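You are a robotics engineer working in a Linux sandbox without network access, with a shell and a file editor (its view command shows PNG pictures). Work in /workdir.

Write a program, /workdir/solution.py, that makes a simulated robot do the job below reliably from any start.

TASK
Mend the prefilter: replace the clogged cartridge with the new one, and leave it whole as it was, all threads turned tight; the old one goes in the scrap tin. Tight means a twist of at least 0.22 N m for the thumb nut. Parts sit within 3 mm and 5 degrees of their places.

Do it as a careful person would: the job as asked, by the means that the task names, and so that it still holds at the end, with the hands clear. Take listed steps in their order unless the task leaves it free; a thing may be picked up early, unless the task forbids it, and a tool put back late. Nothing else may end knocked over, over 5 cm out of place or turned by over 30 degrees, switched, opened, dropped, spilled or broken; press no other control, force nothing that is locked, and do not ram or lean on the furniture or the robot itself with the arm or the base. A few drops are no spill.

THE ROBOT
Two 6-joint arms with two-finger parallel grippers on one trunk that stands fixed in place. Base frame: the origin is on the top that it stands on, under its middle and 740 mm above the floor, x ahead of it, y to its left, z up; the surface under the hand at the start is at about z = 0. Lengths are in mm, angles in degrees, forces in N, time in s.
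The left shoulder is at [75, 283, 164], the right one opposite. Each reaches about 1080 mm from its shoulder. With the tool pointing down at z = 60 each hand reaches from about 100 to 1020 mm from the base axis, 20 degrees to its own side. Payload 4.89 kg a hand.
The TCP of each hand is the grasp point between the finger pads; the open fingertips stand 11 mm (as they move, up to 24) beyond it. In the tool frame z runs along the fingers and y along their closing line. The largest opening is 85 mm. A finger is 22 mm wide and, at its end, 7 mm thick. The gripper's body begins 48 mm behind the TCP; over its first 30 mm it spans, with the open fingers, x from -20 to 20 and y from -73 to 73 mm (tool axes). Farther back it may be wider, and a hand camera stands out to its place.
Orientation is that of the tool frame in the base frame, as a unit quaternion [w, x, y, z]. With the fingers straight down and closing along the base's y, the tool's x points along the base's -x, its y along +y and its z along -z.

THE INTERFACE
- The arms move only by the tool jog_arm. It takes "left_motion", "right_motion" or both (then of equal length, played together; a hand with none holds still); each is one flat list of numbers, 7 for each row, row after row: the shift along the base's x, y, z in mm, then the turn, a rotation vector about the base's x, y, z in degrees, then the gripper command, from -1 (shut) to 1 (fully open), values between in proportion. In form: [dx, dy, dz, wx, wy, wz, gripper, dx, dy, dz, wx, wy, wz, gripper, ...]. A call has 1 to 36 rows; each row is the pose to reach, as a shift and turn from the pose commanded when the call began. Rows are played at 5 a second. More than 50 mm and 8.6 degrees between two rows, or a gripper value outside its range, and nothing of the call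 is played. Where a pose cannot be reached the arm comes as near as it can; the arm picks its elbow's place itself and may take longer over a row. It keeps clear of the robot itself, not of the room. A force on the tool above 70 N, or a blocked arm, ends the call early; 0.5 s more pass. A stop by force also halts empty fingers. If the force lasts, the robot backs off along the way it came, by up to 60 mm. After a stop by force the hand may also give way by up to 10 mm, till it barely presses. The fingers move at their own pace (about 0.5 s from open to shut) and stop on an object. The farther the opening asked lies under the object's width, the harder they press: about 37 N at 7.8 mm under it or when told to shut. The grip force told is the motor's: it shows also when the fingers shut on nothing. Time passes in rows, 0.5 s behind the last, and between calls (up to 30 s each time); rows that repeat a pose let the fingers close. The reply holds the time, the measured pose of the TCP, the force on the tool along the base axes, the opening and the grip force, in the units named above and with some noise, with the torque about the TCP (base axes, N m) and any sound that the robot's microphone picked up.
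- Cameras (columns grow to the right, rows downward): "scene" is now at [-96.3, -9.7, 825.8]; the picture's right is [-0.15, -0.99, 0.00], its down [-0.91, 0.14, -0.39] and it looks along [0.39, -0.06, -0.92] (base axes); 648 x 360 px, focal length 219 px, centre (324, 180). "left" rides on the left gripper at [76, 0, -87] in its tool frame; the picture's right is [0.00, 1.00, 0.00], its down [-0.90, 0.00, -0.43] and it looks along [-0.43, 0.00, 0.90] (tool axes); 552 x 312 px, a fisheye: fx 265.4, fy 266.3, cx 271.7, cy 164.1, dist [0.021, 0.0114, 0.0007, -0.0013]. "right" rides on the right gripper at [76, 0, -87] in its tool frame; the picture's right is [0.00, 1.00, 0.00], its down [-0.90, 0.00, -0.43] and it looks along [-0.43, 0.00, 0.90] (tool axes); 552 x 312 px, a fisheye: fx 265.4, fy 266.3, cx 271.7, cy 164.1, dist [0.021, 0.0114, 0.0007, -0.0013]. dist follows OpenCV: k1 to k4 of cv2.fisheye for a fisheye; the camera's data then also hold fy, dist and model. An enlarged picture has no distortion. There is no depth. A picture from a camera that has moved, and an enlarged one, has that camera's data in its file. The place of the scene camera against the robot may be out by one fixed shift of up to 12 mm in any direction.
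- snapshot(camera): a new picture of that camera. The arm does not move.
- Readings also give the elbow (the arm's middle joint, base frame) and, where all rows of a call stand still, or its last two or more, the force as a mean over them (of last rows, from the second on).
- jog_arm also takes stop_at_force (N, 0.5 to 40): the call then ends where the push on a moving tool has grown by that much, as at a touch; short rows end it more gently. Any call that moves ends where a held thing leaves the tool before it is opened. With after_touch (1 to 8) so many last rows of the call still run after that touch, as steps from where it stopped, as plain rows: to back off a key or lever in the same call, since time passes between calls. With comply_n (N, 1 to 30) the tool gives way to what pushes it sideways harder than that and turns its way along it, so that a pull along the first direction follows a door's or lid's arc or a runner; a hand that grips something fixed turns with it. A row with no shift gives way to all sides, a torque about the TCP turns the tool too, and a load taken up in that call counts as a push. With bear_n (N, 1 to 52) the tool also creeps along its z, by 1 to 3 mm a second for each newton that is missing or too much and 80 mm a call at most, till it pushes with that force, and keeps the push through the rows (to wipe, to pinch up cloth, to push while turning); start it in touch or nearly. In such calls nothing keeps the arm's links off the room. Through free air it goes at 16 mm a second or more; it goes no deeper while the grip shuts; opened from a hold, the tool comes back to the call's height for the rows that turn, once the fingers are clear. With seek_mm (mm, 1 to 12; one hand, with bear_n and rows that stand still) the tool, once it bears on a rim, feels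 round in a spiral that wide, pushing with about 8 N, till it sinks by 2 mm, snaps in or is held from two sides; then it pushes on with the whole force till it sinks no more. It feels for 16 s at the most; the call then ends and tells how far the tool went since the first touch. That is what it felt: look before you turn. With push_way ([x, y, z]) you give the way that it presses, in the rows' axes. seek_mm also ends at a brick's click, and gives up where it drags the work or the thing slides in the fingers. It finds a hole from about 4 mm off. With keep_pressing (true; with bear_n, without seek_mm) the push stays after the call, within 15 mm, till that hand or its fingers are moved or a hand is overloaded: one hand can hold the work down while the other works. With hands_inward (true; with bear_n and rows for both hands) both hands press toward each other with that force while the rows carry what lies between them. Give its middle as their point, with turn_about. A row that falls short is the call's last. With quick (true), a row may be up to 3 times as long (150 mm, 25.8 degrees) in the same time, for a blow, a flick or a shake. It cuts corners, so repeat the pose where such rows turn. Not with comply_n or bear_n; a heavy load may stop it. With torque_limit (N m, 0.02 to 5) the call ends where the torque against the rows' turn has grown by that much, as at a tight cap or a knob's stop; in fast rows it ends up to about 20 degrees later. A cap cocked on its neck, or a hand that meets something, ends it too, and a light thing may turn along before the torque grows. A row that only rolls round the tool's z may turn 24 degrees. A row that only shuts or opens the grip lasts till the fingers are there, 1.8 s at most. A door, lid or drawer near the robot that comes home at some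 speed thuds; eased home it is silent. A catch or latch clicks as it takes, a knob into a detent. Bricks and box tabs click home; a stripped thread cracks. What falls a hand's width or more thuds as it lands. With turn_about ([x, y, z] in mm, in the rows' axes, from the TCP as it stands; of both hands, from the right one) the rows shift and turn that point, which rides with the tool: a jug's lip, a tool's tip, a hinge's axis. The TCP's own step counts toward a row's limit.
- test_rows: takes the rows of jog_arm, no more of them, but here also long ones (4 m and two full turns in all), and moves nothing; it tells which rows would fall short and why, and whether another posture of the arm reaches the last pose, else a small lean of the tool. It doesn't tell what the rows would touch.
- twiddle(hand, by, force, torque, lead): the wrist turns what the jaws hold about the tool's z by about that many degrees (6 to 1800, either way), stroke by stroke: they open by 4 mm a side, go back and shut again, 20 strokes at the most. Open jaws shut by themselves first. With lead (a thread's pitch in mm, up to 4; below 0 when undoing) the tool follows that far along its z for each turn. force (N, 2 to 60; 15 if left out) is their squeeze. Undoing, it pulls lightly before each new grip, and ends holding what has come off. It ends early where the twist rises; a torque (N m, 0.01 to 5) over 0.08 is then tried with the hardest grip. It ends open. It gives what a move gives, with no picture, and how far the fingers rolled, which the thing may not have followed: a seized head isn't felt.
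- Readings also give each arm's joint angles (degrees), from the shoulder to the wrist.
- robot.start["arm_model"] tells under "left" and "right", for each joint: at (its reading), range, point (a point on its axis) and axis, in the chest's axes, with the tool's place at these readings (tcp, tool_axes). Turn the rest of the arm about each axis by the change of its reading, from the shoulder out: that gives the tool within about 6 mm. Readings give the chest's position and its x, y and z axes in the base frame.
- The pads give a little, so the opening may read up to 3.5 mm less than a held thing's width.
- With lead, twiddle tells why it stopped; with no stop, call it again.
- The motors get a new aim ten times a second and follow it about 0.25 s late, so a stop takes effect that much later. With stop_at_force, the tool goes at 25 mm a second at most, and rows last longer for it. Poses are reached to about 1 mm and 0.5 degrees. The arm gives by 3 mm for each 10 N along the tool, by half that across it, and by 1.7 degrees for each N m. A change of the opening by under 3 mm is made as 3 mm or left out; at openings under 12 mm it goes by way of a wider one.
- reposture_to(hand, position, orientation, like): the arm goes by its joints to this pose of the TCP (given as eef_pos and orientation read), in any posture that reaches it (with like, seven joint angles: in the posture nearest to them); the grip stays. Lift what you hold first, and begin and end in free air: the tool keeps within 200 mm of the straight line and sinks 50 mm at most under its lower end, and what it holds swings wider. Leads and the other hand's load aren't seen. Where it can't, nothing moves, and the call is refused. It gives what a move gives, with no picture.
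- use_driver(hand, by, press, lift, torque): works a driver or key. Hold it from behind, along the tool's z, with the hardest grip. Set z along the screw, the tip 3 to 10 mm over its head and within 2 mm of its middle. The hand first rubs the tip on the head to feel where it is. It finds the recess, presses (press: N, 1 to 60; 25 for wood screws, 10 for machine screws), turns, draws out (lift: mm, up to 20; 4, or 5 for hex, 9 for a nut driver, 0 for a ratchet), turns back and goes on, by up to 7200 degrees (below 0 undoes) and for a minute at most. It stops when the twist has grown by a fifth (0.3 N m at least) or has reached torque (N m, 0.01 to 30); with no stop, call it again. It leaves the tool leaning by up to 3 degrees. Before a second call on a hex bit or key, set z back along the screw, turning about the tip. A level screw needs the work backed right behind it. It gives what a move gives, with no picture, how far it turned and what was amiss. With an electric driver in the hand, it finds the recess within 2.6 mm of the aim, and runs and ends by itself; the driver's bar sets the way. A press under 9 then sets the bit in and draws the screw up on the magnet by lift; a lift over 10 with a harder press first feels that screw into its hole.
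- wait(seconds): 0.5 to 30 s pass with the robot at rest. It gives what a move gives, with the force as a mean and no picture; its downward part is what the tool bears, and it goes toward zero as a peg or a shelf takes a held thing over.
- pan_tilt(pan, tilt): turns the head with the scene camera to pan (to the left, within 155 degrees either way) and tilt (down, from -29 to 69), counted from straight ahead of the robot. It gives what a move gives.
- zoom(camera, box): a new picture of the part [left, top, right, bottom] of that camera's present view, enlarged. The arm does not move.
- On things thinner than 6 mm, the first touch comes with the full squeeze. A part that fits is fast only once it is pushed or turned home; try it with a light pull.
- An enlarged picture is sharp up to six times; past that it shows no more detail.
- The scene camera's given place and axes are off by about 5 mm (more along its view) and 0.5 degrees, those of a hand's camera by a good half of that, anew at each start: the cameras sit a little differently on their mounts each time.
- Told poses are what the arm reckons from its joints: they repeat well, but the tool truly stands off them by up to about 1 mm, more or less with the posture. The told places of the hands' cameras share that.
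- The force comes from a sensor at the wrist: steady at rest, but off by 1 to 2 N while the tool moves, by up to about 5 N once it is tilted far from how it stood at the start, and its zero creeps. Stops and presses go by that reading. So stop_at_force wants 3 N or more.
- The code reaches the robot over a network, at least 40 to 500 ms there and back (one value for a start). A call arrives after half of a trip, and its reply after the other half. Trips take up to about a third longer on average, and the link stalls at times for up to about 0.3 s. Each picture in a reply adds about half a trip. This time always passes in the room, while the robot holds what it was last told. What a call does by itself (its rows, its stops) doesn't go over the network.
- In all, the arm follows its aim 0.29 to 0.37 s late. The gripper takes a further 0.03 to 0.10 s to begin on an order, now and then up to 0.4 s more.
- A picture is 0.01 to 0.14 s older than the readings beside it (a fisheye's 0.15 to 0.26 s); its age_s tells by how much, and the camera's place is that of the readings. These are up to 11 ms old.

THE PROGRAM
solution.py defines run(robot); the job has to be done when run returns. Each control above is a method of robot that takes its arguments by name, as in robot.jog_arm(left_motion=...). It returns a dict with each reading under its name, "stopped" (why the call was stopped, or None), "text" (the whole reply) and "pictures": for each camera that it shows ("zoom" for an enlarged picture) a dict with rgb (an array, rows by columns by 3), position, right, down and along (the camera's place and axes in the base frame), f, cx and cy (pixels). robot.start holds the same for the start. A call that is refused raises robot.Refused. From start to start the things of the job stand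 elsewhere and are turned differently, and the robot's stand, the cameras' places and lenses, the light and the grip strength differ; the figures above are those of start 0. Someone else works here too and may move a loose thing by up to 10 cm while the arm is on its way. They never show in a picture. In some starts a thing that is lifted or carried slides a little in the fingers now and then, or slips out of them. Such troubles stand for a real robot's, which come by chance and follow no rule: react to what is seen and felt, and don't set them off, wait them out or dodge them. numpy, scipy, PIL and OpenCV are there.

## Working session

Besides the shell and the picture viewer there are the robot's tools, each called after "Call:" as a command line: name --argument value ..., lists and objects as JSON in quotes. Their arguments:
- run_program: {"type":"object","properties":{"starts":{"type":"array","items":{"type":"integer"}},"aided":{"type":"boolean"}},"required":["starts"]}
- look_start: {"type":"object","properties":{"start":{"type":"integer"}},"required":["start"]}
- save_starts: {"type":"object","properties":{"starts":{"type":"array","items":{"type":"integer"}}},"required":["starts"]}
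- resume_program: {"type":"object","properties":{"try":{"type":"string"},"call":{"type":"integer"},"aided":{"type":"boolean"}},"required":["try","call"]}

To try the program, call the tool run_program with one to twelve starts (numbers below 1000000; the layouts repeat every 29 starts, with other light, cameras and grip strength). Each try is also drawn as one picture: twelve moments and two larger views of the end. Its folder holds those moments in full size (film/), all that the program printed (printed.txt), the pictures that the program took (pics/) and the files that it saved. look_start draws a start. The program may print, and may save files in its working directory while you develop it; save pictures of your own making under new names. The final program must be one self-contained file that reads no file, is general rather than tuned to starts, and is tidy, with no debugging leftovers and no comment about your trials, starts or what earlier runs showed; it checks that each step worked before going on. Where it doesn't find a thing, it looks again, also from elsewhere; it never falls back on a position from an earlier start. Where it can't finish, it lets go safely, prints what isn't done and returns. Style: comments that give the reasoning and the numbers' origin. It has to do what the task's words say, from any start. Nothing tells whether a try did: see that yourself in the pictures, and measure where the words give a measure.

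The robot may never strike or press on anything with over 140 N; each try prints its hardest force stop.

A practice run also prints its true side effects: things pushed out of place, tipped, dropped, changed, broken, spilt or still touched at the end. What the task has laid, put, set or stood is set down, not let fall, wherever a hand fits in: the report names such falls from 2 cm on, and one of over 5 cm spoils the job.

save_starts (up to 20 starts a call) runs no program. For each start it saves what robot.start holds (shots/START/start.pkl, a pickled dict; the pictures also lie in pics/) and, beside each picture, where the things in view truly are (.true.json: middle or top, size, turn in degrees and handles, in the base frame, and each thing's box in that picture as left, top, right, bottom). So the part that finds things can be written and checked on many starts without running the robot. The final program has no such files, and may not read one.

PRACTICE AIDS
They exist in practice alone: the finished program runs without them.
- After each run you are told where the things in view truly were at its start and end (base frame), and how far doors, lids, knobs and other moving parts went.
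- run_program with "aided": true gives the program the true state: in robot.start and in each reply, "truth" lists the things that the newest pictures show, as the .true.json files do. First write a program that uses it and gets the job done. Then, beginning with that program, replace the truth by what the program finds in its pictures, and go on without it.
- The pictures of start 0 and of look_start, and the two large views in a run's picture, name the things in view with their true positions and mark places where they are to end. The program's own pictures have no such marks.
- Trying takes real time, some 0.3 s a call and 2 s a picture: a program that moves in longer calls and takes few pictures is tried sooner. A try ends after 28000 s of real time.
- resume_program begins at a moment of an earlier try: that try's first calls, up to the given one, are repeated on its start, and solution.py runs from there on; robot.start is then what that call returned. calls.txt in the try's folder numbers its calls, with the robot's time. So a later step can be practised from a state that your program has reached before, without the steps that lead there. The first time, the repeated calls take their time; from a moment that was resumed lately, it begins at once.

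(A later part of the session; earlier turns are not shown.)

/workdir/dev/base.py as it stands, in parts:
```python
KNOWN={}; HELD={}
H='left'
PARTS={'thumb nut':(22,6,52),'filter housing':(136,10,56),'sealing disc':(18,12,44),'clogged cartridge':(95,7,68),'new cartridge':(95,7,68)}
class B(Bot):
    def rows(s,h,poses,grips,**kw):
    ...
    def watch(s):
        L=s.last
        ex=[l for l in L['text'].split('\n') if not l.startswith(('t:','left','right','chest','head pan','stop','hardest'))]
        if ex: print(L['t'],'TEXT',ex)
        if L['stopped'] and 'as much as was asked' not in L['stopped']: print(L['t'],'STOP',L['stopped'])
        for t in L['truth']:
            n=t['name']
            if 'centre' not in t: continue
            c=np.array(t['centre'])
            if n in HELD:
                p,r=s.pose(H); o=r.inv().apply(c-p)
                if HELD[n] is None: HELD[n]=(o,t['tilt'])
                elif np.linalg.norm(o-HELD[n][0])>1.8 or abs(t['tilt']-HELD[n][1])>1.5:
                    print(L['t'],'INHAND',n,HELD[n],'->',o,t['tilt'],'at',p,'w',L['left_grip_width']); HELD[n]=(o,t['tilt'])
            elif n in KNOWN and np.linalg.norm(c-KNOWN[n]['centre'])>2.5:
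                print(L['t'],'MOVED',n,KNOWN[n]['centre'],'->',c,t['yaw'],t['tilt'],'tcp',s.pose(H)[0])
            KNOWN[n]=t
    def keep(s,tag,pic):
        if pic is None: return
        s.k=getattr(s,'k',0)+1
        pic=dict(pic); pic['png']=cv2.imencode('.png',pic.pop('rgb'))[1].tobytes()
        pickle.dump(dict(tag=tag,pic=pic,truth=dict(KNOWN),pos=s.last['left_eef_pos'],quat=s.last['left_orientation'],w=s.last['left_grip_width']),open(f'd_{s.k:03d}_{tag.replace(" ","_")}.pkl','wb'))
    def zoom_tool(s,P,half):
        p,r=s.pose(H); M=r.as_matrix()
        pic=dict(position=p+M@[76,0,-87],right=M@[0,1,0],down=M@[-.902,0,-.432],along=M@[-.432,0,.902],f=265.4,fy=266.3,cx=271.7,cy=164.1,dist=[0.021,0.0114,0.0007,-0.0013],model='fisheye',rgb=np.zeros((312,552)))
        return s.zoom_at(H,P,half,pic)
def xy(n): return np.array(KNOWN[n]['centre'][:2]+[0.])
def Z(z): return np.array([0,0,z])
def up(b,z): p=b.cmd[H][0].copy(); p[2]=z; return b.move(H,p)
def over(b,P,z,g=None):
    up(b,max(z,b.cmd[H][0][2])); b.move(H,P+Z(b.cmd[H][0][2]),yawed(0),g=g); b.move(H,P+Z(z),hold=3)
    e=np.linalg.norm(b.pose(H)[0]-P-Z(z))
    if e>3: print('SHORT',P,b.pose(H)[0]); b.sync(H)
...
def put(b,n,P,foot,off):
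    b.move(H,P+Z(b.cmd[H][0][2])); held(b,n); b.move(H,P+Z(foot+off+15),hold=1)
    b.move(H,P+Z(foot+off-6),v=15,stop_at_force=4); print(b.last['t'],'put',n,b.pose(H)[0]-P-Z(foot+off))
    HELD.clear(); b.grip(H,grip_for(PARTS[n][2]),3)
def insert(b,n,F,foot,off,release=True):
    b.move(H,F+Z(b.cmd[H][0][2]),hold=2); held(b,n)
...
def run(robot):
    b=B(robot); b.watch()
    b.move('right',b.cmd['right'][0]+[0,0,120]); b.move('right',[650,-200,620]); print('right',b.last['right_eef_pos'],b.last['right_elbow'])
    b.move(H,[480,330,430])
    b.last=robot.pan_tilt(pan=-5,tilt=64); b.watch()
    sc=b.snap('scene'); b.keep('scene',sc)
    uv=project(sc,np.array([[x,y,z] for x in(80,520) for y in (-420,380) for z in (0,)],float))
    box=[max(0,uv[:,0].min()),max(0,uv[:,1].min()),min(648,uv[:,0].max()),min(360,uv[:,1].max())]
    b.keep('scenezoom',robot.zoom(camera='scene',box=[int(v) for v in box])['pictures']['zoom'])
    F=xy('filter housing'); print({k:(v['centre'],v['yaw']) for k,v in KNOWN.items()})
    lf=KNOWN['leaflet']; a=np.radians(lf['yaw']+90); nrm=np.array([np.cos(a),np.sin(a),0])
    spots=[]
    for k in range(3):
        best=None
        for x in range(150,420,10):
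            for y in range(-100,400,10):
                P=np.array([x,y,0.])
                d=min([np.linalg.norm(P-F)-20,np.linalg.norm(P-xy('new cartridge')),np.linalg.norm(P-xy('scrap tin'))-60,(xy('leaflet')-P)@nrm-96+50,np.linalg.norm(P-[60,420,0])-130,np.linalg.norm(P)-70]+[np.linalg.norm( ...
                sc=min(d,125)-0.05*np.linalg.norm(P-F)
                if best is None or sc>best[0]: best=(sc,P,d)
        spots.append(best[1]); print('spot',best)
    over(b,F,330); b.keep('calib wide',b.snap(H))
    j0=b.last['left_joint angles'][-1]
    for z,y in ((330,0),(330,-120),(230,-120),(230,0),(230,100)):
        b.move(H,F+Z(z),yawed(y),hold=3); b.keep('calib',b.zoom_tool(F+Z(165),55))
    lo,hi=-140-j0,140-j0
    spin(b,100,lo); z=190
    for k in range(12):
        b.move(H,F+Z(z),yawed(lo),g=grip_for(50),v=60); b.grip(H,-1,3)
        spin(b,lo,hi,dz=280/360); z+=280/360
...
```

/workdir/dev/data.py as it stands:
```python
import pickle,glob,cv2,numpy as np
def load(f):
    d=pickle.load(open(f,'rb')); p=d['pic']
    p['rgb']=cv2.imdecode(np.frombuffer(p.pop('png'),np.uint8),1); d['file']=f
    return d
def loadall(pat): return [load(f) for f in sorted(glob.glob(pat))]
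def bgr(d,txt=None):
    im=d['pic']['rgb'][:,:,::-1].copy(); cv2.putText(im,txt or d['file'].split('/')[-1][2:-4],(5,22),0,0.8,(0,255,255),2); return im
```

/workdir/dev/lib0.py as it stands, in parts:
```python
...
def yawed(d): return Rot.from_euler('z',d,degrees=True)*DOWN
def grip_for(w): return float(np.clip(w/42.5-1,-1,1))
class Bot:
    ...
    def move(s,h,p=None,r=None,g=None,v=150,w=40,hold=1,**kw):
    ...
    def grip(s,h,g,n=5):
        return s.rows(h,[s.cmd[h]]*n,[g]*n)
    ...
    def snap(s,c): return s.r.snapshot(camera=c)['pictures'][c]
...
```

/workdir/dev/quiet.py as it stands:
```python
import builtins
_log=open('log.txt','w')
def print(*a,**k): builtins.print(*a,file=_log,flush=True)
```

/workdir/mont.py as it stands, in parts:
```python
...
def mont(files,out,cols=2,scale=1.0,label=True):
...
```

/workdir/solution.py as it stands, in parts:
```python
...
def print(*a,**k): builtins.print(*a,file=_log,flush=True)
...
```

Call:
run_program --starts '[2,5,6,14,15,16,19,21,25,28,40,41]' --aided true

```text
start 2: the program crashed; ended at 8 s after 6 calls; force stops 0; side effects: none; picture: runs/016_start2/film.png
truly, at the start (base frame, mm): new cartridge middle [196.0, -38.0, 48.0], turned 65.0 degrees; sealing disc middle [340.0, 70.0, 130.0], turned -90.0 degrees; filter housing middle [340.0, 70.0, 94.0], turned -90.0 degrees; thumb nut middle [340.0, 70.0, 173.0], turned -90.0 degrees; clogged cartridge middle [340.0, 70.0, 74.0], turned -90.0 degrees; scrap top [255.0, -231.0, 4.0], turned -119.0 degrees; leaflet middle [647.0, 119.0, 133.0], turned -101.0 degrees
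truly, at the end (base frame, mm): new cartridge middle [196.0, -38.0, 48.0], turned 65.0 degrees; sealing disc middle [340.0, 70.0, 130.0], turned -90.0 degrees; filter housing middle [340.0, 70.0, 94.0], turned -90.0 degrees; thumb nut middle [340.0, 70.0, 173.0], turned -90.0 degrees; clogged cartridge middle [340.0, 70.0, 74.0], turned -90.0 degrees; scrap top [255.0, -231.0, 4.0], turned -119.0 degrees; leaflet middle [647.0, 119.0, 133.0], turned -101.0 degrees
Traceback (most recent call last):
  File "solution.py", line 163, in run
    d=min([np.linalg.norm(P-F)-20,np.linalg.norm(P-xy('new cartridge')),np.linalg.norm(P-xy('scrap tin'))-60,(xy('leaflet')-P)@nrm-96+50,np.linalg.norm(P-[60,420,0])-130,np.linalg.norm(P)-70]+[np.linalg.norm(P-q) for q in spots])
                                                                                         ~~^^^^^^^^^^^^^
  File "solution.py", line 104, in xy
    def xy(n): return np.array(KNOWN[n]['centre'][:2]+[0.])
                               ~~~~~^^^
KeyError: 'scrap tin'

start 5: the program ran to its end; ended at 493 s after 239 calls; force stops 0; side effects: none; picture: runs/016_start5/film.png
truly, at the start (base frame, mm): new cartridge middle [240.0, 55.0, 48.0], turned -1.0 degrees; sealing disc middle [340.0, 120.0, 130.0], turned -90.0 degrees; filter housing middle [340.0, 120.0, 94.0], turned -90.0 degrees; thumb nut middle [340.0, 120.0, 173.0], turned -90.0 degrees; clogged cartridge middle [340.0, 120.0, 74.0], turned -90.0 degrees; scrap top [365.0, -161.0, 4.0], turned -124.0 degrees; leaflet middle [528.0, 264.0, 133.0], turned -89.0 degrees; scrap tin middle [365.0, -161.0, 18.0], turned -124.0 degrees
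truly, at the end (base frame, mm): new cartridge middle [340.0, 120.0, 74.0], turned -3.0 degrees; sealing disc middle [340.0, 120.0, 130.0], turned -90.0 degrees; filter housing middle [340.0, 120.0, 94.0], turned -90.0 degrees; thumb nut middle [340.0, 120.0, 173.0], turned -32.0 degrees; clogged cartridge middle [365.0, -161.0, 52.0], turned -87.0 degrees; scrap top [365.0, -161.0, 4.0], turned -124.0 degrees; leaflet middle [528.0, 264.0, 133.0], turned -89.0 degrees; scrap tin middle [365.0, -161.0, 18.0], turned -124.0 degrees

start 6: the program crashed; ended at 8 s after 6 calls; force stops 0; side effects: none; picture: runs/016_start6/film.png
truly, at the start (base frame, mm): new cartridge middle [411.0, -17.0, 48.0], turned 58.0 degrees; filter housing middle [290.0, 70.0, 94.0], turned -90.0 degrees; thumb nut middle [290.0, 70.0, 173.0], turned -90.0 degrees; clogged cartridge middle [290.0, 70.0, 74.0], turned -90.0 degrees; scrap top [185.0, -200.0, 4.0], turned -122.0 degrees; leaflet middle [607.0, 55.0, 133.0], turned -83.0 degrees
truly, at the end (base frame, mm): new cartridge middle [411.0, -17.0, 48.0], turned 58.0 degrees; sealing disc middle [290.0, 70.0, 130.0], turned -90.0 degrees; filter housing middle [290.0, 70.0, 94.0], turned -90.0 degrees; thumb nut middle [290.0, 70.0, 173.0], turned -90.0 degrees; clogged cartridge middle [290.0, 70.0, 74.0], turned -90.0 degrees; scrap top [185.0, -200.0, 4.0], turned -122.0 degrees
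Traceback (most recent call last):
  File "solution.py", line 163, in run
    d=min([np.linalg.norm(P-F)-20,np.linalg.norm(P-xy('new cartridge')),np.linalg.norm(P-xy('scrap tin'))-60,(xy('leaflet')-P)@nrm-96+50,np.linalg.norm(P-[60,420,0])-130,np.linalg.norm(P)-70]+[np.linalg.norm(P-q) for q in spots])
                                                                                         ~~^^^^^^^^^^^^^
  File "solution.py", line 104, in xy
    def xy(n): return np.array(KNOWN[n]['centre'][:2]+[0.])
                               ~~~~~^^^
KeyError: 'scrap tin'

start 14: the program crashed; ended at 10 s after 6 calls; force stops 0; side effects: none; picture: runs/016_start14/film.png
truly, at the start (base frame, mm): new cartridge middle [402.0, -134.0, 48.0], turned -44.0 degrees; sealing disc middle [340.0, 20.0, 130.0], turned -90.0 degrees; filter housing middle [340.0, 20.0, 94.0], turned -90.0 degrees; thumb nut middle [340.0, 20.0, 173.0], turned -90.0 degrees; clogged cartridge middle [340.0, 20.0, 74.0], turned -90.0 degrees; scrap top [224.0, -313.0, 4.0], turned -61.0 degrees; leaflet middle [591.0, -23.0, 133.0], turned -96.0 degrees
truly, at the end (base frame, mm): new cartridge middle [402.0, -134.0, 48.0], turned -44.0 degrees; sealing disc middle [340.0, 20.0, 130.0], turned -90.0 degrees; filter housing middle [340.0, 20.0, 94.0], turned -90.0 degrees; thumb nut middle [340.0, 20.0, 173.0], turned -90.0 degrees; clogged cartridge middle [340.0, 20.0, 74.0], turned -90.0 degrees; scrap top [224.0, -313.0, 4.0], turned -61.0 degrees
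Traceback (most recent call last):
  File "solution.py", line 163, in run
    d=min([np.linalg.norm(P-F)-20,np.linalg.norm(P-xy('new cartridge')),np.linalg.norm(P-xy('scrap tin'))-60,(xy('leaflet')-P)@nrm-96+50,np.linalg.norm(P-[60,420,0])-130,np.linalg.norm(P)-70]+[np.linalg.norm(P-q) for q in spots])
                                                                                         ~~^^^^^^^^^^^^^
  File "solution.py", line 104, in xy
    def xy(n): return np.array(KNOWN[n]['centre'][:2]+[0.])
                               ~~~~~^^^
KeyError: 'scrap tin'

start 15: the program ran to its end; ended at 500 s after 239 calls; force stops 0; side effects: rf clogged was dropped, not set down; picture: runs/016_start15/film.png
truly, at the start (base frame, mm): new cartridge middle [399.0, -120.0, 48.0], turned -16.0 degrees; sealing disc middle [340.0, 20.0, 130.0], turned -90.0 degrees; filter housing middle [340.0, 20.0, 94.0], turned -90.0 degrees; thumb nut middle [340.0, 20.0, 173.0], turned -90.0 degrees; clogged cartridge middle [340.0, 20.0, 74.0], turned -90.0 degrees; scrap top [368.0, -309.0, 4.0], turned -56.0 degrees; scrap tin middle [368.0, -309.0, 18.0], turned -56.0 degrees; leaflet middle [636.0, -39.0, 133.0], turned -79.0 degrees
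truly, at the end (base frame, mm): new cartridge middle [340.0, 21.0, 74.0], turned -17.0 degrees; sealing disc middle [341.0, 20.0, 130.0], turned -90.0 degrees; filter housing middle [340.0, 20.0, 94.0], turned -90.0 degrees; thumb nut middle [340.0, 20.0, 173.0], turned -52.0 degrees; clogged cartridge middle [357.0, -148.0, 48.0], turned -92.0 degrees; scrap top [368.0, -309.0, 4.0], turned -56.0 degrees; leaflet middle [636.0, -39.0, 133.0], turned -79.0 degrees; scrap tin middle [368.0, -309.0, 18.0], turned -56.0 degrees

start 16: the program ran to its end; ended at 443 s after 239 calls; force stops 0; side effects: none; picture: runs/016_start16/film.png
truly, at the start (base frame, mm): new cartridge middle [123.0, 30.0, 48.0], turned -175.0 degrees; sealing disc middle [340.0, 120.0, 130.0], turned -90.0 degrees; filter housing middle [340.0, 120.0, 94.0], turned -90.0 degrees; thumb nut middle [340.0, 120.0, 173.0], turned -90.0 degrees; clogged cartridge middle [340.0, 120.0, 74.0], turned -90.0 degrees; scrap top [418.0, -70.0, 4.0], turned 7.0 degrees; scrap tin middle [418.0, -70.0, 18.0], turned 7.0 degrees; leaflet middle [656.0, 61.0, 133.0], turned -90.0 degrees
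truly, at the end (base frame, mm): new cartridge middle [340.0, 119.0, 74.0], turned -175.0 degrees; sealing disc middle [340.0, 120.0, 130.0], turned -90.0 degrees; filter housing middle [340.0, 120.0, 94.0], turned -90.0 degrees; thumb nut middle [340.0, 120.0, 173.0], turned -35.0 degrees; clogged cartridge middle [418.0, -70.0, 52.0], turned -90.0 degrees; scrap top [418.0, -70.0, 4.0], turned 7.0 degrees; scrap tin middle [418.0, -70.0, 18.0], turned 7.0 degrees; leaflet middle [656.0, 61.0, 133.0], turned -90.0 degrees

start 19: the program crashed; ended at 7 s after 6 calls; force stops 0; side effects: none; picture: runs/016_start19/film.png
truly, at the start (base frame, mm): new cartridge middle [448.0, 181.0, 48.0], turned -123.0 degrees; sealing disc middle [340.0, 120.0, 130.0], turned -90.0 degrees; filter housing middle [340.0, 120.0, 94.0], turned -90.0 degrees; thumb nut middle [340.0, 120.0, 173.0], turned -90.0 degrees; clogged cartridge middle [340.0, 120.0, 74.0], turned -90.0 degrees; scrap top [319.0, -145.0, 4.0], turned -100.0 degrees; leaflet middle [671.0, 64.0, 133.0], turned -88.0 degrees
truly, at the end (base frame, mm): new cartridge middle [448.0, 181.0, 48.0], turned -123.0 degrees; sealing disc middle [340.0, 120.0, 130.0], turned -90.0 degrees; filter housing middle [340.0, 120.0, 94.0], turned -90.0 degrees; thumb nut middle [340.0, 120.0, 173.0], turned -90.0 degrees; clogged cartridge middle [340.0, 120.0, 74.0], turned -90.0 degrees; scrap top [319.0, -145.0, 4.0], turned -100.0 degrees
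Traceback (most recent call last):
  File "solution.py", line 163, in run
    d=min([np.linalg.norm(P-F)-20,np.linalg.norm(P-xy('new cartridge')),np.linalg.norm(P-xy('scrap tin'))-60,(xy('leaflet')-P)@nrm-96+50,np.linalg.norm(P-[60,420,0])-130,np.linalg.norm(P)-70]+[np.linalg.norm(P-q) for q in spots])
                                                                                         ~~^^^^^^^^^^^^^
  File "solution.py", line 104, in xy
    def xy(n): return np.array(KNOWN[n]['centre'][:2]+[0.])
                               ~~~~~^^^
KeyError: 'scrap tin'

start 21: the program ran to its end; ended at 490 s after 239 calls; force stops 0; side effects: rf clogged on the floor; rf clogged was dropped, not set down; picture: runs/016_start21/film.png
truly, at the start (base frame, mm): new cartridge middle [161.0, 101.0, 48.0], turned -24.0 degrees; sealing disc middle [290.0, 120.0, 130.0], turned -90.0 degrees; filter housing middle [290.0, 120.0, 94.0], turned -90.0 degrees; thumb nut middle [290.0, 120.0, 173.0], turned -90.0 degrees; clogged cartridge middle [290.0, 120.0, 74.0], turned -90.0 degrees; scrap top [346.0, -226.0, 4.0], turned -60.0 degrees; scrap tin middle [346.0, -226.0, 18.0], turned -60.0 degrees; leaflet middle [594.0, 266.0, 133.0], turned -84.0 degrees
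truly, at the end (base frame, mm): new cartridge middle [290.0, 119.0, 74.0], turned -24.0 degrees; sealing disc middle [291.0, 120.0, 130.0], turned -90.0 degrees; filter housing middle [290.0, 119.0, 94.0], turned -90.0 degrees; thumb nut middle [290.0, 120.0, 173.0], turned -33.0 degrees; scrap top [348.0, -231.0, 4.0], turned -61.0 degrees; leaflet middle [594.0, 266.0, 133.0], turned -84.0 degrees; scrap tin middle [348.0, -231.0, 18.0], turned -61.0 degrees

start 25: the program crashed; ended at 10 s after 6 calls; force stops 0; side effects: none; picture: runs/016_start25/film.png
truly, at the start (base frame, mm): new cartridge middle [333.0, -173.0, 48.0], turned -127.0 degrees; sealing disc middle [340.0, 20.0, 130.0], turned -90.0 degrees; filter housing middle [340.0, 20.0, 94.0], turned -90.0 degrees; thumb nut middle [340.0, 20.0, 173.0], turned -90.0 degrees; clogged cartridge middle [340.0, 20.0, 74.0], turned -90.0 degrees; scrap top [131.0, -165.0, 4.0], turned -2.0 degrees
truly, at the end (base frame, mm): new cartridge middle [333.0, -173.0, 48.0], turned -127.0 degrees; sealing disc middle [340.0, 20.0, 130.0], turned -90.0 degrees; filter housing middle [340.0, 20.0, 94.0], turned -90.0 degrees; thumb nut middle [340.0, 20.0, 173.0], turned -90.0 degrees; clogged cartridge middle [340.0, 20.0, 74.0], turned -90.0 degrees; scrap top [131.0, -165.0, 4.0], turned -2.0 degrees; leaflet middle [643.0, 158.0, 133.0], turned -80.0 degrees
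Traceback (most recent call last):
  File "solution.py", line 163, in run
    d=min([np.linalg.norm(P-F)-20,np.linalg.norm(P-xy('new cartridge')),np.linalg.norm(P-xy('scrap tin'))-60,(xy('leaflet')-P)@nrm-96+50,np.linalg.norm(P-[60,420,0])-130,np.linalg.norm(P)-70]+[np.linalg.norm(P-q) for q in spots])
                                                                                         ~~^^^^^^^^^^^^^
  File "solution.py", line 104, in xy
    def xy(n): return np.array(KNOWN[n]['centre'][:2]+[0.])
                               ~~~~~^^^
KeyError: 'scrap tin'

start 28: the program crashed; ended at 7 s after 6 calls; force stops 0; side effects: none; picture: runs/016_start28/film.png
truly, at the start (base frame, mm): new cartridge middle [244.0, -18.0, 48.0], turned 43.0 degrees; sealing disc middle [290.0, 120.0, 130.0], turned -90.0 degrees; filter housing middle [290.0, 120.0, 94.0], turned -90.0 degrees; thumb nut middle [290.0, 120.0, 173.0], turned -90.0 degrees; clogged cartridge middle [290.0, 120.0, 74.0], turned -90.0 degrees; scrap top [158.0, -191.0, 4.0], turned -108.0 degrees; leaflet middle [498.0, 235.0, 133.0], turned -72.0 degrees
truly, at the end (base frame, mm): new cartridge middle [244.0, -18.0, 48.0], turned 43.0 degrees; sealing disc middle [290.0, 120.0, 130.0], turned -90.0 degrees; filter housing middle [290.0, 120.0, 94.0], turned -90.0 degrees; thumb nut middle [290.0, 120.0, 173.0], turned -90.0 degrees; clogged cartridge middle [290.0, 120.0, 74.0], turned -90.0 degrees; scrap top [158.0, -191.0, 4.0], turned -108.0 degrees; leaflet middle [498.0, 235.0, 133.0], turned -72.0 degrees
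Traceback (most recent call last):
  File "solution.py", line 163, in run
    d=min([np.linalg.norm(P-F)-20,np.linalg.norm(P-xy('new cartridge')),np.linalg.norm(P-xy('scrap tin'))-60,(xy('leaflet')-P)@nrm-96+50,np.linalg.norm(P-[60,420,0])-130,np.linalg.norm(P)-70]+[np.linalg.norm(P-q) for q in spots])
                                                                                         ~~^^^^^^^^^^^^^
  File "solution.py", line 104, in xy
    def xy(n): return np.array(KNOWN[n]['centre'][:2]+[0.])
                               ~~~~~^^^
KeyError: 'scrap tin'

start 40: the program crashed; ended at 7 s after 6 calls; force stops 0; side effects: none; picture: runs/016_start40/film.png
truly, at the start (base frame, mm): new cartridge middle [174.0, -99.0, 48.0], turned 50.0 degrees; sealing disc middle [240.0, 70.0, 130.0], turned -90.0 degrees; filter housing middle [240.0, 70.0, 94.0], turned -90.0 degrees; thumb nut middle [240.0, 70.0, 173.0], turned -90.0 degrees; clogged cartridge middle [240.0, 70.0, 74.0], turned -90.0 degrees; scrap top [298.0, -221.0, 4.0], turned -88.0 degrees; leaflet middle [533.0, 148.0, 133.0], turned -89.0 degrees
truly, at the end (base frame, mm): new cartridge middle [174.0, -99.0, 48.0], turned 50.0 degrees; sealing disc middle [240.0, 70.0, 130.0], turned -90.0 degrees; filter housing middle [240.0, 70.0, 94.0], turned -90.0 degrees; thumb nut middle [240.0, 70.0, 173.0], turned -90.0 degrees; clogged cartridge middle [240.0, 70.0, 74.0], turned -90.0 degrees; scrap top [298.0, -221.0, 4.0], turned -88.0 degrees; leaflet middle [533.0, 148.0, 133.0], turned -89.0 degrees
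Traceback (most recent call last):
  File "solution.py", line 163, in run
    d=min([np.linalg.norm(P-F)-20,np.linalg.norm(P-xy('new cartridge')),np.linalg.norm(P-xy('scrap tin'))-60,(xy('leaflet')-P)@nrm-96+50,np.linalg.norm(P-[60,420,0])-130,np.linalg.norm(P)-70]+[np.linalg.norm(P-q) for q in spots])
                                                                                         ~~^^^^^^^^^^^^^
  File "solution.py", line 104, in xy
    def xy(n): return np.array(KNOWN[n]['centre'][:2]+[0.])
                               ~~~~~^^^
KeyError: 'scrap tin'

start 41: the program crashed; ended at 7 s after 6 calls; force stops 0; side effects: none; picture: runs/016_start41/film.png
truly, at the start (base frame, mm): new cartridge middle [369.0, -86.0, 48.0], turned 123.0 degrees; sealing disc middle [340.0, 20.0, 130.0], turned -90.0 degrees; filter housing middle [340.0, 20.0, 94.0], turned -90.0 degrees; thumb nut middle [340.0, 20.0, 173.0], turned -90.0 degrees; clogged cartridge middle [340.0, 20.0, 74.0], turned -90.0 degrees; scrap top [201.0, -130.0, 4.0], turned 50.0 degrees; leaflet middle [567.0, 77.0, 133.0], turned -78.0 degrees
truly, at the end (base frame, mm): new cartridge middle [369.0, -86.0, 48.0], turned 123.0 degrees; sealing disc middle [340.0, 20.0, 130.0], turned -90.0 degrees; filter housing middle [340.0, 20.0, 94.0], turned -90.0 degrees; thumb nut middle [340.0, 20.0, 173.0], turned -90.0 degrees; clogged cartridge middle [340.0, 20.0, 74.0], turned -90.0 degrees; scrap top [201.0, -130.0, 4.0], turned 50.0 degrees; leaflet middle [567.0, 77.0, 133.0], turned -78.0 degrees
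Traceback (most recent call last):
  File "solution.py", line 163, in run
    d=min([np.linalg.norm(P-F)-20,np.linalg.norm(P-xy('new cartridge')),np.linalg.norm(P-xy('scrap tin'))-60,(xy('leaflet')-P)@nrm-96+50,np.linalg.norm(P-[60,420,0])-130,np.linalg.norm(P)-70]+[np.linalg.norm(P-q) for q in spots])
                                                                                         ~~^^^^^^^^^^^^^
  File "solution.py", line 104, in xy
    def xy(n): return np.array(KNOWN[n]['centre'][:2]+[0.])
                               ~~~~~^^^
KeyError: 'scrap tin'
```

```bash
cd /workdir; for d in runs/016_*; do echo "== $d"; grep -E "INHAND|MOVED|SHORT|TEXT|STOP|final|Trace|Error" $d/log.txt | grep -v "torque grew" | cut -c1-200 | head -14; done
```

```text
== runs/016_start14
== runs/016_start15
146.0 MOVED thumb nut [340.0, 20.0, 179.0] -> [339.  18. 186.] -9.0 0 tcp [338.9  19.7 204.1]
SHORT [ 368. -309.    0.] [ 279.4 -112.   259.6]
248.3 TEXT ['heard: thud']
248.3 MOVED new cartridge [399.0, -120.0, 48.0] -> [ 401. -118.   48.] -18.0 0 tcp [ 354.4 -154.   284. ]
248.3 MOVED clogged cartridge [354.0, -153.0, 229.0] -> [ 357. -148.   48.] -92.0 0 tcp [ 354.4 -154.   284. ]
SHORT [ 401. -118.    0.] [388.2  37.  294.7]
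final -20.0
== runs/016_start16
129.8 MOVED thumb nut [340.0, 120.0, 179.0] -> [340. 120. 187.] -13.0 0 tcp [340.  120.2 204.4]
final -26.0
== runs/016_start19
== runs/016_start2
== runs/016_start21
142.2 MOVED thumb nut [290.0, 120.0, 179.0] -> [290. 120. 186.] -10.0 0 tcp [289.5 121.3 204.1]
SHORT [ 346. -226.    0.] [ 359.7 -153.7  260.1]
243.8 TEXT ['heard: thud']
243.8 MOVED clogged cartridge [329.0, -119.0, 176.0] -> [  54. -144.   24.] -175.0 90 tcp [ 328.7 -118.9  230.8]
243.8 MOVED scrap tin [346.0, -226.0, 18.0] -> [ 348. -231.   18.] -61.0 0 tcp [ 328.7 -118.9  230.8]
245.7 TEXT ['heard: thud, thud']
245.7 MOVED clogged cartridge [54.0, -144.0, 24.0] -> [-657. -203. -704.] -177.0 98 tcp [ 328.2 -118.6  353.5]
247.7 MOVED clogged cartridge [-657.0, -203.0, -704.0] -> [-804. -191. -716.] -178.0 90 tcp [ 328.2 -118.6  353.3]
251.5 MOVED clogged cartridge [-804.0, -191.0, -716.0] -> [-829. -192. -716.] -178.0 90 tcp [143.2 207.6 352.5]
SHORT [161. 101.   0.] [143.6 208.3 318.3]
final -24.0
== runs/016_start25
== runs/016_start28
== runs/016_start40
== runs/016_start41
== runs/016_start5
142.4 MOVED thumb nut [340.0, 119.0, 179.0] -> [339. 118. 186.] -12.0 1 tcp [339.1 118.  203.7]
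SHORT [ 365. -161.    0.] [247.6 -92.8 259.8]
final -23.0
== runs/016_start6
```

```bash
cd /workdir
cat > dev/e11.py <<'E'
def run(robot):
    b=Bot(robot)
    def ex(): return [l for l in b.last['text'].split('\n') if not l.startswith(('t:','left_','right_','chest','head pan'))]
    b.move('right',b.cmd['right'][0]+[0,0,120]); b.move('right',[650,-200,620]); print(b.last['right_joint angles'],b.last['right_elbow'])
    b.move('left',[340,20,430]); b.move('left',[340,20,260])
    def test(h,P,yaw=0):
        d=np.array(P)-b.cmd[h][0]
        r=robot.test_rows(**{h+'_motion':[*map(float,d),0,0,yaw,1]})
        print(h,P,yaw,r['text'][:330], [k for k in r if k not in('text','truth')])
    for P in ([368,-309,260],[224,-313,260],[131,-165,260],[365,-161,260]): test('left',P)
    b.move('left',[368,-309,260]); print(b.last['left_eef_pos'],b.last['left_elbow'],b.last['left_joint angles'],b.last['stopped'],ex())
    robot.pan_tilt(pan=-15,tilt=35); b.snap('scene')
E
cat dev/lib0.py dev/e11.py > solution.py
```

```text
(no output)
```

Call:
run_program --starts '[15]' --aided true

```text
start 15: the program ran to its end; ended at 14 s after 11 calls; force stops 0; side effects: none; picture: runs/017_start15/film.png
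truly, at the start (base frame, mm): new cartridge middle [399.0, -120.0, 48.0], turned -16.0 degrees; sealing disc middle [340.0, 20.0, 130.0], turned -90.0 degrees; filter housing middle [340.0, 20.0, 94.0], turned -90.0 degrees; thumb nut middle [340.0, 20.0, 173.0], turned -90.0 degrees; clogged cartridge middle [340.0, 20.0, 74.0], turned -90.0 degrees; scrap top [368.0, -309.0, 4.0], turned -56.0 degrees; scrap tin middle [368.0, -309.0, 18.0], turned -56.0 degrees; leaflet middle [636.0, -39.0, 133.0], turned -79.0 degrees
truly, at the end (base frame, mm): new cartridge middle [399.0, -120.0, 48.0], turned -16.0 degrees; filter housing middle [340.0, 20.0, 94.0], turned -90.0 degrees; thumb nut middle [340.0, 20.0, 173.0], turned -90.0 degrees; clogged cartridge middle [340.0, 20.0, 74.0], turned -90.0 degrees; scrap top [368.0, -309.0, 4.0], turned -56.0 degrees; scrap tin middle [368.0, -309.0, 18.0], turned -56.0 degrees; leaflet middle [636.0, -39.0, 133.0], turned -79.0 degrees
[6.5, 32.9, 0.0, 2.5, 35.6, 90.1, 6.6] [289.0, -387.2, 520.9]
left [368, -309, 260] 0 left hand would fall short: row 1 (row 1: the arm would meet the other arm; short by 150.0 mm and 0.0 degrees; no clear posture reaches the last pose from here; it does with the tool turned by [-21.0, 21.0, 0.0] degrees about the base axes) ['stopped', 'left hand would fall short', 'pictures']
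left [224, -313, 260] 0 left hand would fall short: row 1 (row 1: the arm would meet the other arm; short by 209.0 mm and 0.0 degrees; no clear posture reaches the last pose from here) ['stopped', 'left hand would fall short', 'pictures']
left [131, -165, 260] 0 left hand would fall short: row 1 (row 1: the arm would meet the other arm; short by 23.0 mm and 0.0 degrees; no clear posture reaches the last pose from here; it does with the tool turned by [-30.0, 0.0, 0.0] degrees about the base axes) ['stopped', 'left hand would fall short', 'pictures']
left [365, -161, 260] 0 every row is in reach ['stopped', 'every row is in reach', 'pictures']
[354.7, -159.7, 260.6] [148.0, 300.0, 562.0] [51.2, 20.5, 0.0, 78.3, 98.8, 90.0, 51.1] None ['left hand out of reach, approached as far as the arm can: row 7 (row 7: the arm would meet the other arm; short by 13.0 mm and 0.0 degrees)', "left joints allow a turn about the tool's z of: [220.0, -120.0]"]
```

```bash
cd /workdir
cat > dev/e12.py <<'E'
def run(robot):
    b=Bot(robot)
    b.move('left',[480,430,430]); b.move('right',[540,-260,430]); print(b.last['right_joint angles'],b.last['right_elbow'],b.last['left_eef_pos'],b.last['right_eef_pos'])
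    code={'other arm':'A','itself':'S','trunk':'T','head':'H','joint':'J','reach':'R'}; seen={}
    for h in ('left','right'):
        print(h,'y from 440 to -400 step 60')
        for x in range(580,60,-60):
            line=''
            for y in range(440,-401,-60):
                m=[]
                for P in ([340,100 if h=='left' else 0,340],[x,y,340],[x,y,100],[x,y,28]): m+=[*map(float,np.array(P)-b.cmd[h][0]),0,0,0,1]
                r=robot.test_rows(**{h+'_motion':m})
                if 'every row is in reach' in r: line+='  . '
                else:
                    t=r['text']; row=t.split('(row ')[1][0]; why=t.split('(row ')[1][3:].split(';')[0]
                    seen.setdefault(why,chr(65+len(seen))); line+=' '+row+seen[why]+' '
            print('%4d'%x,line)
    print(seen)
E
cat dev/lib0.py dev/e12.py > solution.py
```

```text
(no output)
```

Call:
run_program --starts '[0]' --aided true

```text
start 0: the program ran to its end; ended at 64 s after 272 calls; force stops 0; side effects: none; picture: runs/018_start0/film.png
truly, at the start (base frame, mm): new cartridge middle [171.0, 98.0, 48.0], turned 122.0 degrees; sealing disc middle [340.0, 120.0, 130.0], turned -90.0 degrees; filter housing middle [340.0, 120.0, 94.0], turned -90.0 degrees; thumb nut middle [340.0, 120.0, 173.0], turned -90.0 degrees; clogged cartridge middle [340.0, 120.0, 74.0], turned -90.0 degrees; scrap top [317.0, -116.0, 4.0], turned 4.0 degrees; leaflet middle [555.0, 251.0, 133.0], turned -98.0 degrees; scrap tin middle [317.0, -116.0, 18.0], turned 4.0 degrees
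truly, at the end (base frame, mm): new cartridge middle [171.0, 98.0, 48.0], turned 122.0 degrees; sealing disc middle [340.0, 120.0, 130.0], turned -90.0 degrees; filter housing middle [340.0, 120.0, 94.0], turned -90.0 degrees; thumb nut middle [340.0, 120.0, 173.0], turned -90.0 degrees; clogged cartridge middle [340.0, 120.0, 74.0], turned -90.0 degrees; scrap top [317.0, -116.0, 4.0], turned 4.0 degrees; leaflet middle [555.0, 251.0, 133.0], turned -98.0 degrees
[3.0, 0.6, 0.0, 77.1, 77.7, 89.9, 3.0] [63.9, -413.0, 589.0] [480.3, 430.0, 429.7] [539.7, -260.3, 430.0]
left y from 440 to -400 step 60
 580   .   .   .   .   .   .   .   .   .   .  3A  2A  2A  2A  2A 
 520   .   .   .   .   .   .   .   .   .   .  3A  2A  2A  2A  2A 
 460   .   .   .   .   .   .   .   .   .   .   .  2A  2A  2A  2A 
 400   .   .   .   .   .   .   .   .   .   .   .   .  2A  2A  2A 
 340   .   .   .   .   .   .   .   .   .   .   .   .   .  2A  2A 
 280  4B  4B  4B   .   .   .   .   .   .   .   .   .   .  2A  2A 
 220  2B  2B  3B  4B   .   .   .   .   .   .   .   .  3A  2A  2A 
 160  2B  2B  3B  3B  4B   .   .   .   .   .   .  2A  2A  2A  2A 
 100  2C  2C  2C  3B  4B   .   .  4B   .   .  2A  2A  2A  2A  2A 
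right y from 440 to -400 step 60
 580  2D  2D  2D  2D   .   .   .   .   .   .   .   .   .   .   . 
 520  2D  2D  2D  2D   .   .   .   .   .   .   .   .   .   .   . 
 460  2D  2D  2D   .   .   .   .   .   .   .   .   .   .   .   . 
 400  2D  2D   .   .   .   .   .   .   .   .   .   .   .   .   . 
 340  2A  2A   .   .   .   .   .   .   .   .   .   .   .   .   . 
 280  2D  2D  4A  4A   .   .   .   .   .   .   .   .   .  4B  4B 
 220  2D  3A  3A  3A  3A   .   .   .   .   .   .   .  3B  3B  2B 
 160  2A  2A  2A  2A  3A   .   .   .   .   .   .  4B  3B  2C  2B 
 100  2A  2A  2A  2A  2A  2A   .  4B   .   .   .  4B  3B  2C  2C 
{'the arm would meet the other arm': 'A', "the arm would meet the robot's body": 'B', "the arm can't take that pose from this posture": 'C', 'joint 3 at its end (1 is at the shoulder)': 'D'}
```

```bash
cd /workdir
python3 - <<'E'
import sys; sys.path.insert(0,'dev')
from data import *; from mont import mont
D=loadall('runs/01[56]*/d_002*.pkl')
mont([bgr(d,d['file'].split('/')[1][9:]) for d in D][:12],'/tmp/m.png',3,0.8)
print([round(d['pic']['f']) for d in D])
E
```

```text
[668, 666, 667, 666, 667, 668, 667, 669, 667, 669, 667, 669, 666, 666]
```

View /tmp/m.png

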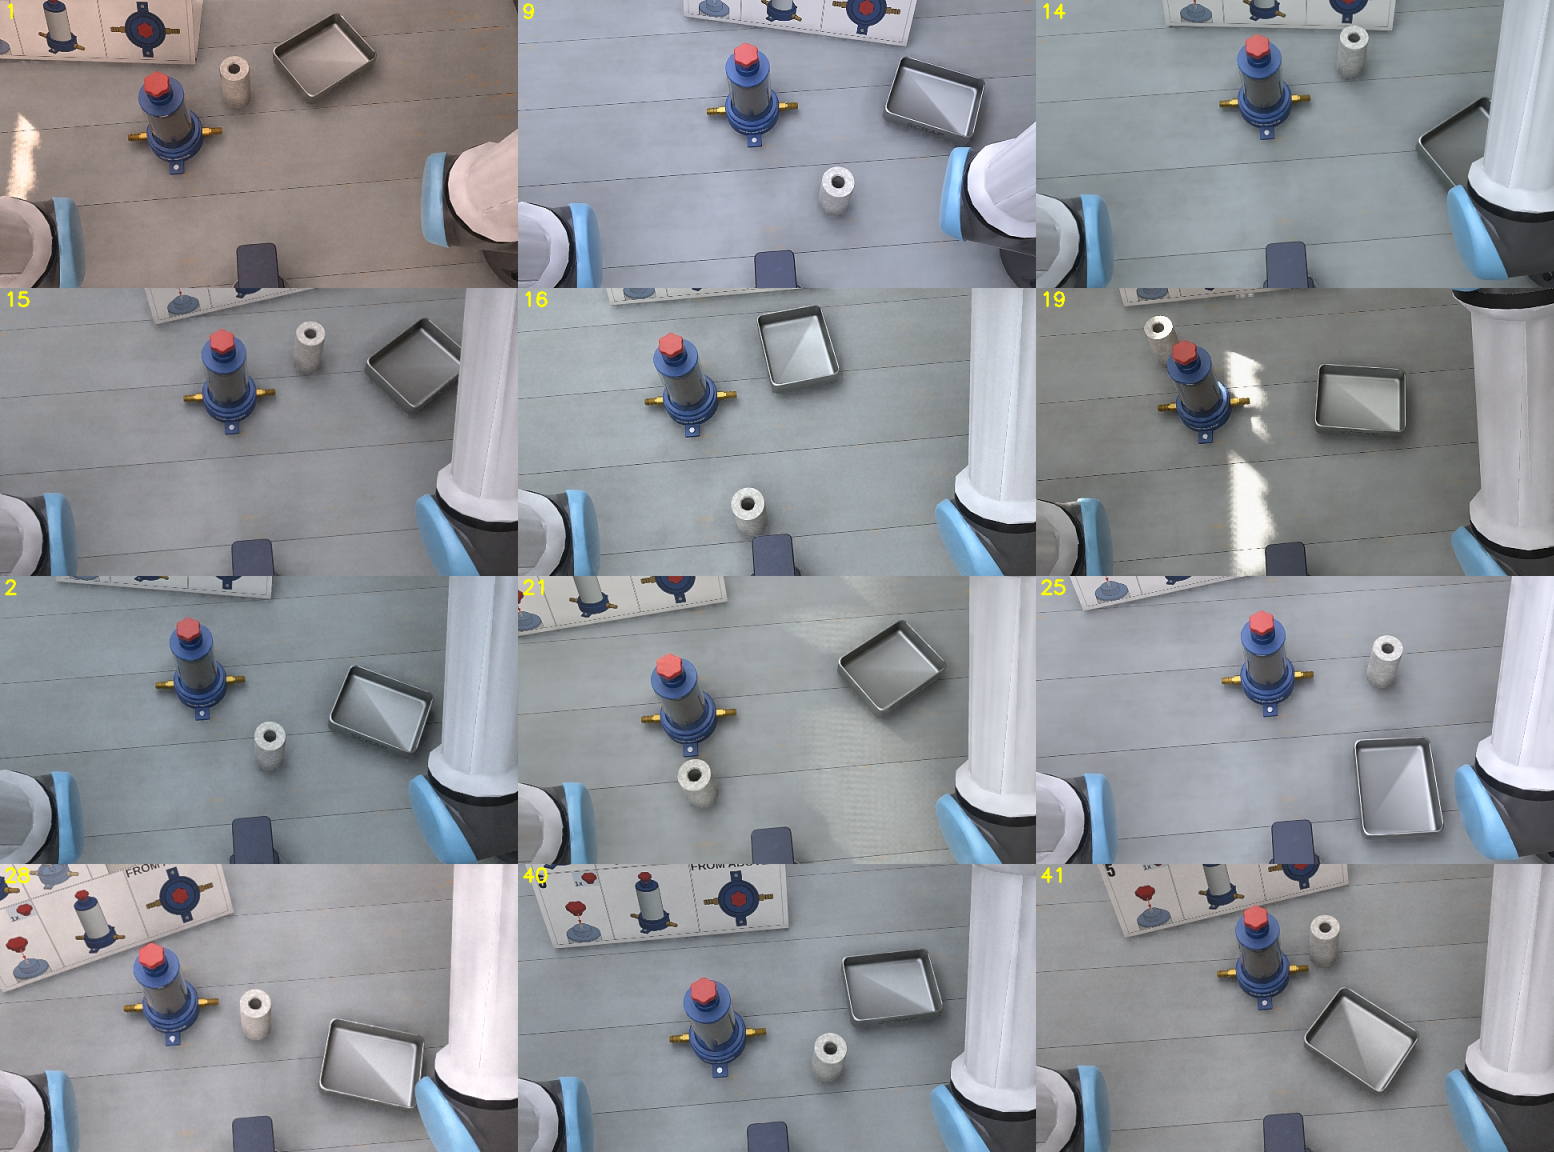

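```bash
cd /workdir; python3 - <<'E'
s=open('dev/base.py').read()
s=s.replace("pos=s.last['left_eef_pos'],quat=s.last['left_orientation'],w=s.last['left_grip_width'])","hand=H,pos=s.last[H+'_eef_pos'],quat=s.last[H+'_orientation'],w=s.last[H+'_grip_width'])")
s=s.replace("'w',L['left_grip_width'])","'w',L[H+'_grip_width'])")
s=s.replace("            if 'centre' not in t: continue\n","            if 'centre' not in t: t=dict(t,centre=t['top'],tilt=0)\n")
s=s.replace("xy('scrap tin')","xy('scrap')")
s=s.replace("        if ex: print(L['t'],'TEXT',ex)","        ex+=[l for l in L['text'].split('\\n') if 'out of reach' in l]\n        if ex: print(L['t'],'TEXT',ex)")
s=s.replace("b.move('right',b.cmd['right'][0]+[0,0,120]); b.move('right',[650,-200,620]); print('right',b.last['right_eef_pos'],b.last['right_elbow'])\n    b.move(H,[480,330,430])","global H\n    b.move('right',REST['right']); b.move(H,REST['left'])")
s=s.replace("    b=B(robot); b.watch()\n    global H","    global H\n    b=B(robot); b.watch()")
s=s.replace("H='left'\n","H='left'\nREST={'left':[480,400,430],'right':[480,-260,430]}\n",1)
s=s.replace("for x in(80,520) for y in (-420,380) for z in (0,)","for x in(80,600) for y in (-420,380) for z in (0,)")
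s=s.replace("    over(b,F,330); b.keep('calib wide'","""    H='right'; over(b,F,330); b.keep('calib wide',b.snap(H))
    for z,y in ((330,0),(330,-90),(230,-90),(230,0),(230,90),(230,0)):
        b.move(H,F+Z(z),yawed(y),hold=3); b.keep('calib',b.zoom_tool(F+Z(165),55))
    up(b,430); b.move(H,REST[H]); H='left'
    over(b,F,330); b.keep('calib wide'""")
s=s.replace("    S=xy('scrap'); over(b,S,260); b.keep('tin',b.snap(H))\n","    up(b,430); b.move(H,REST[H]); H='right'\n")
s=s.replace("put(b,'clogged cartridge',xy('scrap'),4,o)\n    up(b,260); b.keep('tin after',b.snap(H))\n","""S=xy('scrap')
    for yaw in (0,-45,45,-90,90,-135,135):
        m=[]
        for P in (S+Z(190+o),S+Z(o)): m+=[*map(float,P-b.cmd[H][0]),0,0,yaw,-1]
        if 'every row is in reach' in robot.test_rows(right_motion=m): break
    print('tin yaw',yaw); b.move(H,S+Z(190+o),yawed(yaw),hold=2); b.keep('tin held',b.snap(H))
    put(b,'clogged cartridge',xy('scrap'),4,o)
    up(b,260); b.keep('tin after',b.snap(H)); up(b,430); b.move(H,REST[H],yawed(0)); H='left'
    b.keep('scenemid',robot.zoom(camera='scene',box=[int(v) for v in box])['pictures']['zoom'])
""")
s=s.replace("    HELD.clear(); b.grip(H,grip_for(PARTS[n][2]),3)\ndef insert","    assert b.last['stopped']\n    HELD.clear(); b.grip(H,grip_for(PARTS[n][2]),3)\ndef insert")
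open('dev/base.py','w').write(s)
E
grep -n "global H" -B2 -A3 dev/base.py; cat dev/lib0.py dev/quiet.py dev/base.py > solution.py; python3 -c "import ast;compile(open('solution.py').read(),'s','exec')"
```

```text
77-    b.watch()
78-def run(robot):
79:    global H
80-    b=B(robot); b.watch()
81-    b.move('right',REST['right']); b.move(H,REST['left'])
82-    b.last=robot.pan_tilt(pan=-5,tilt=64); b.watch()
```

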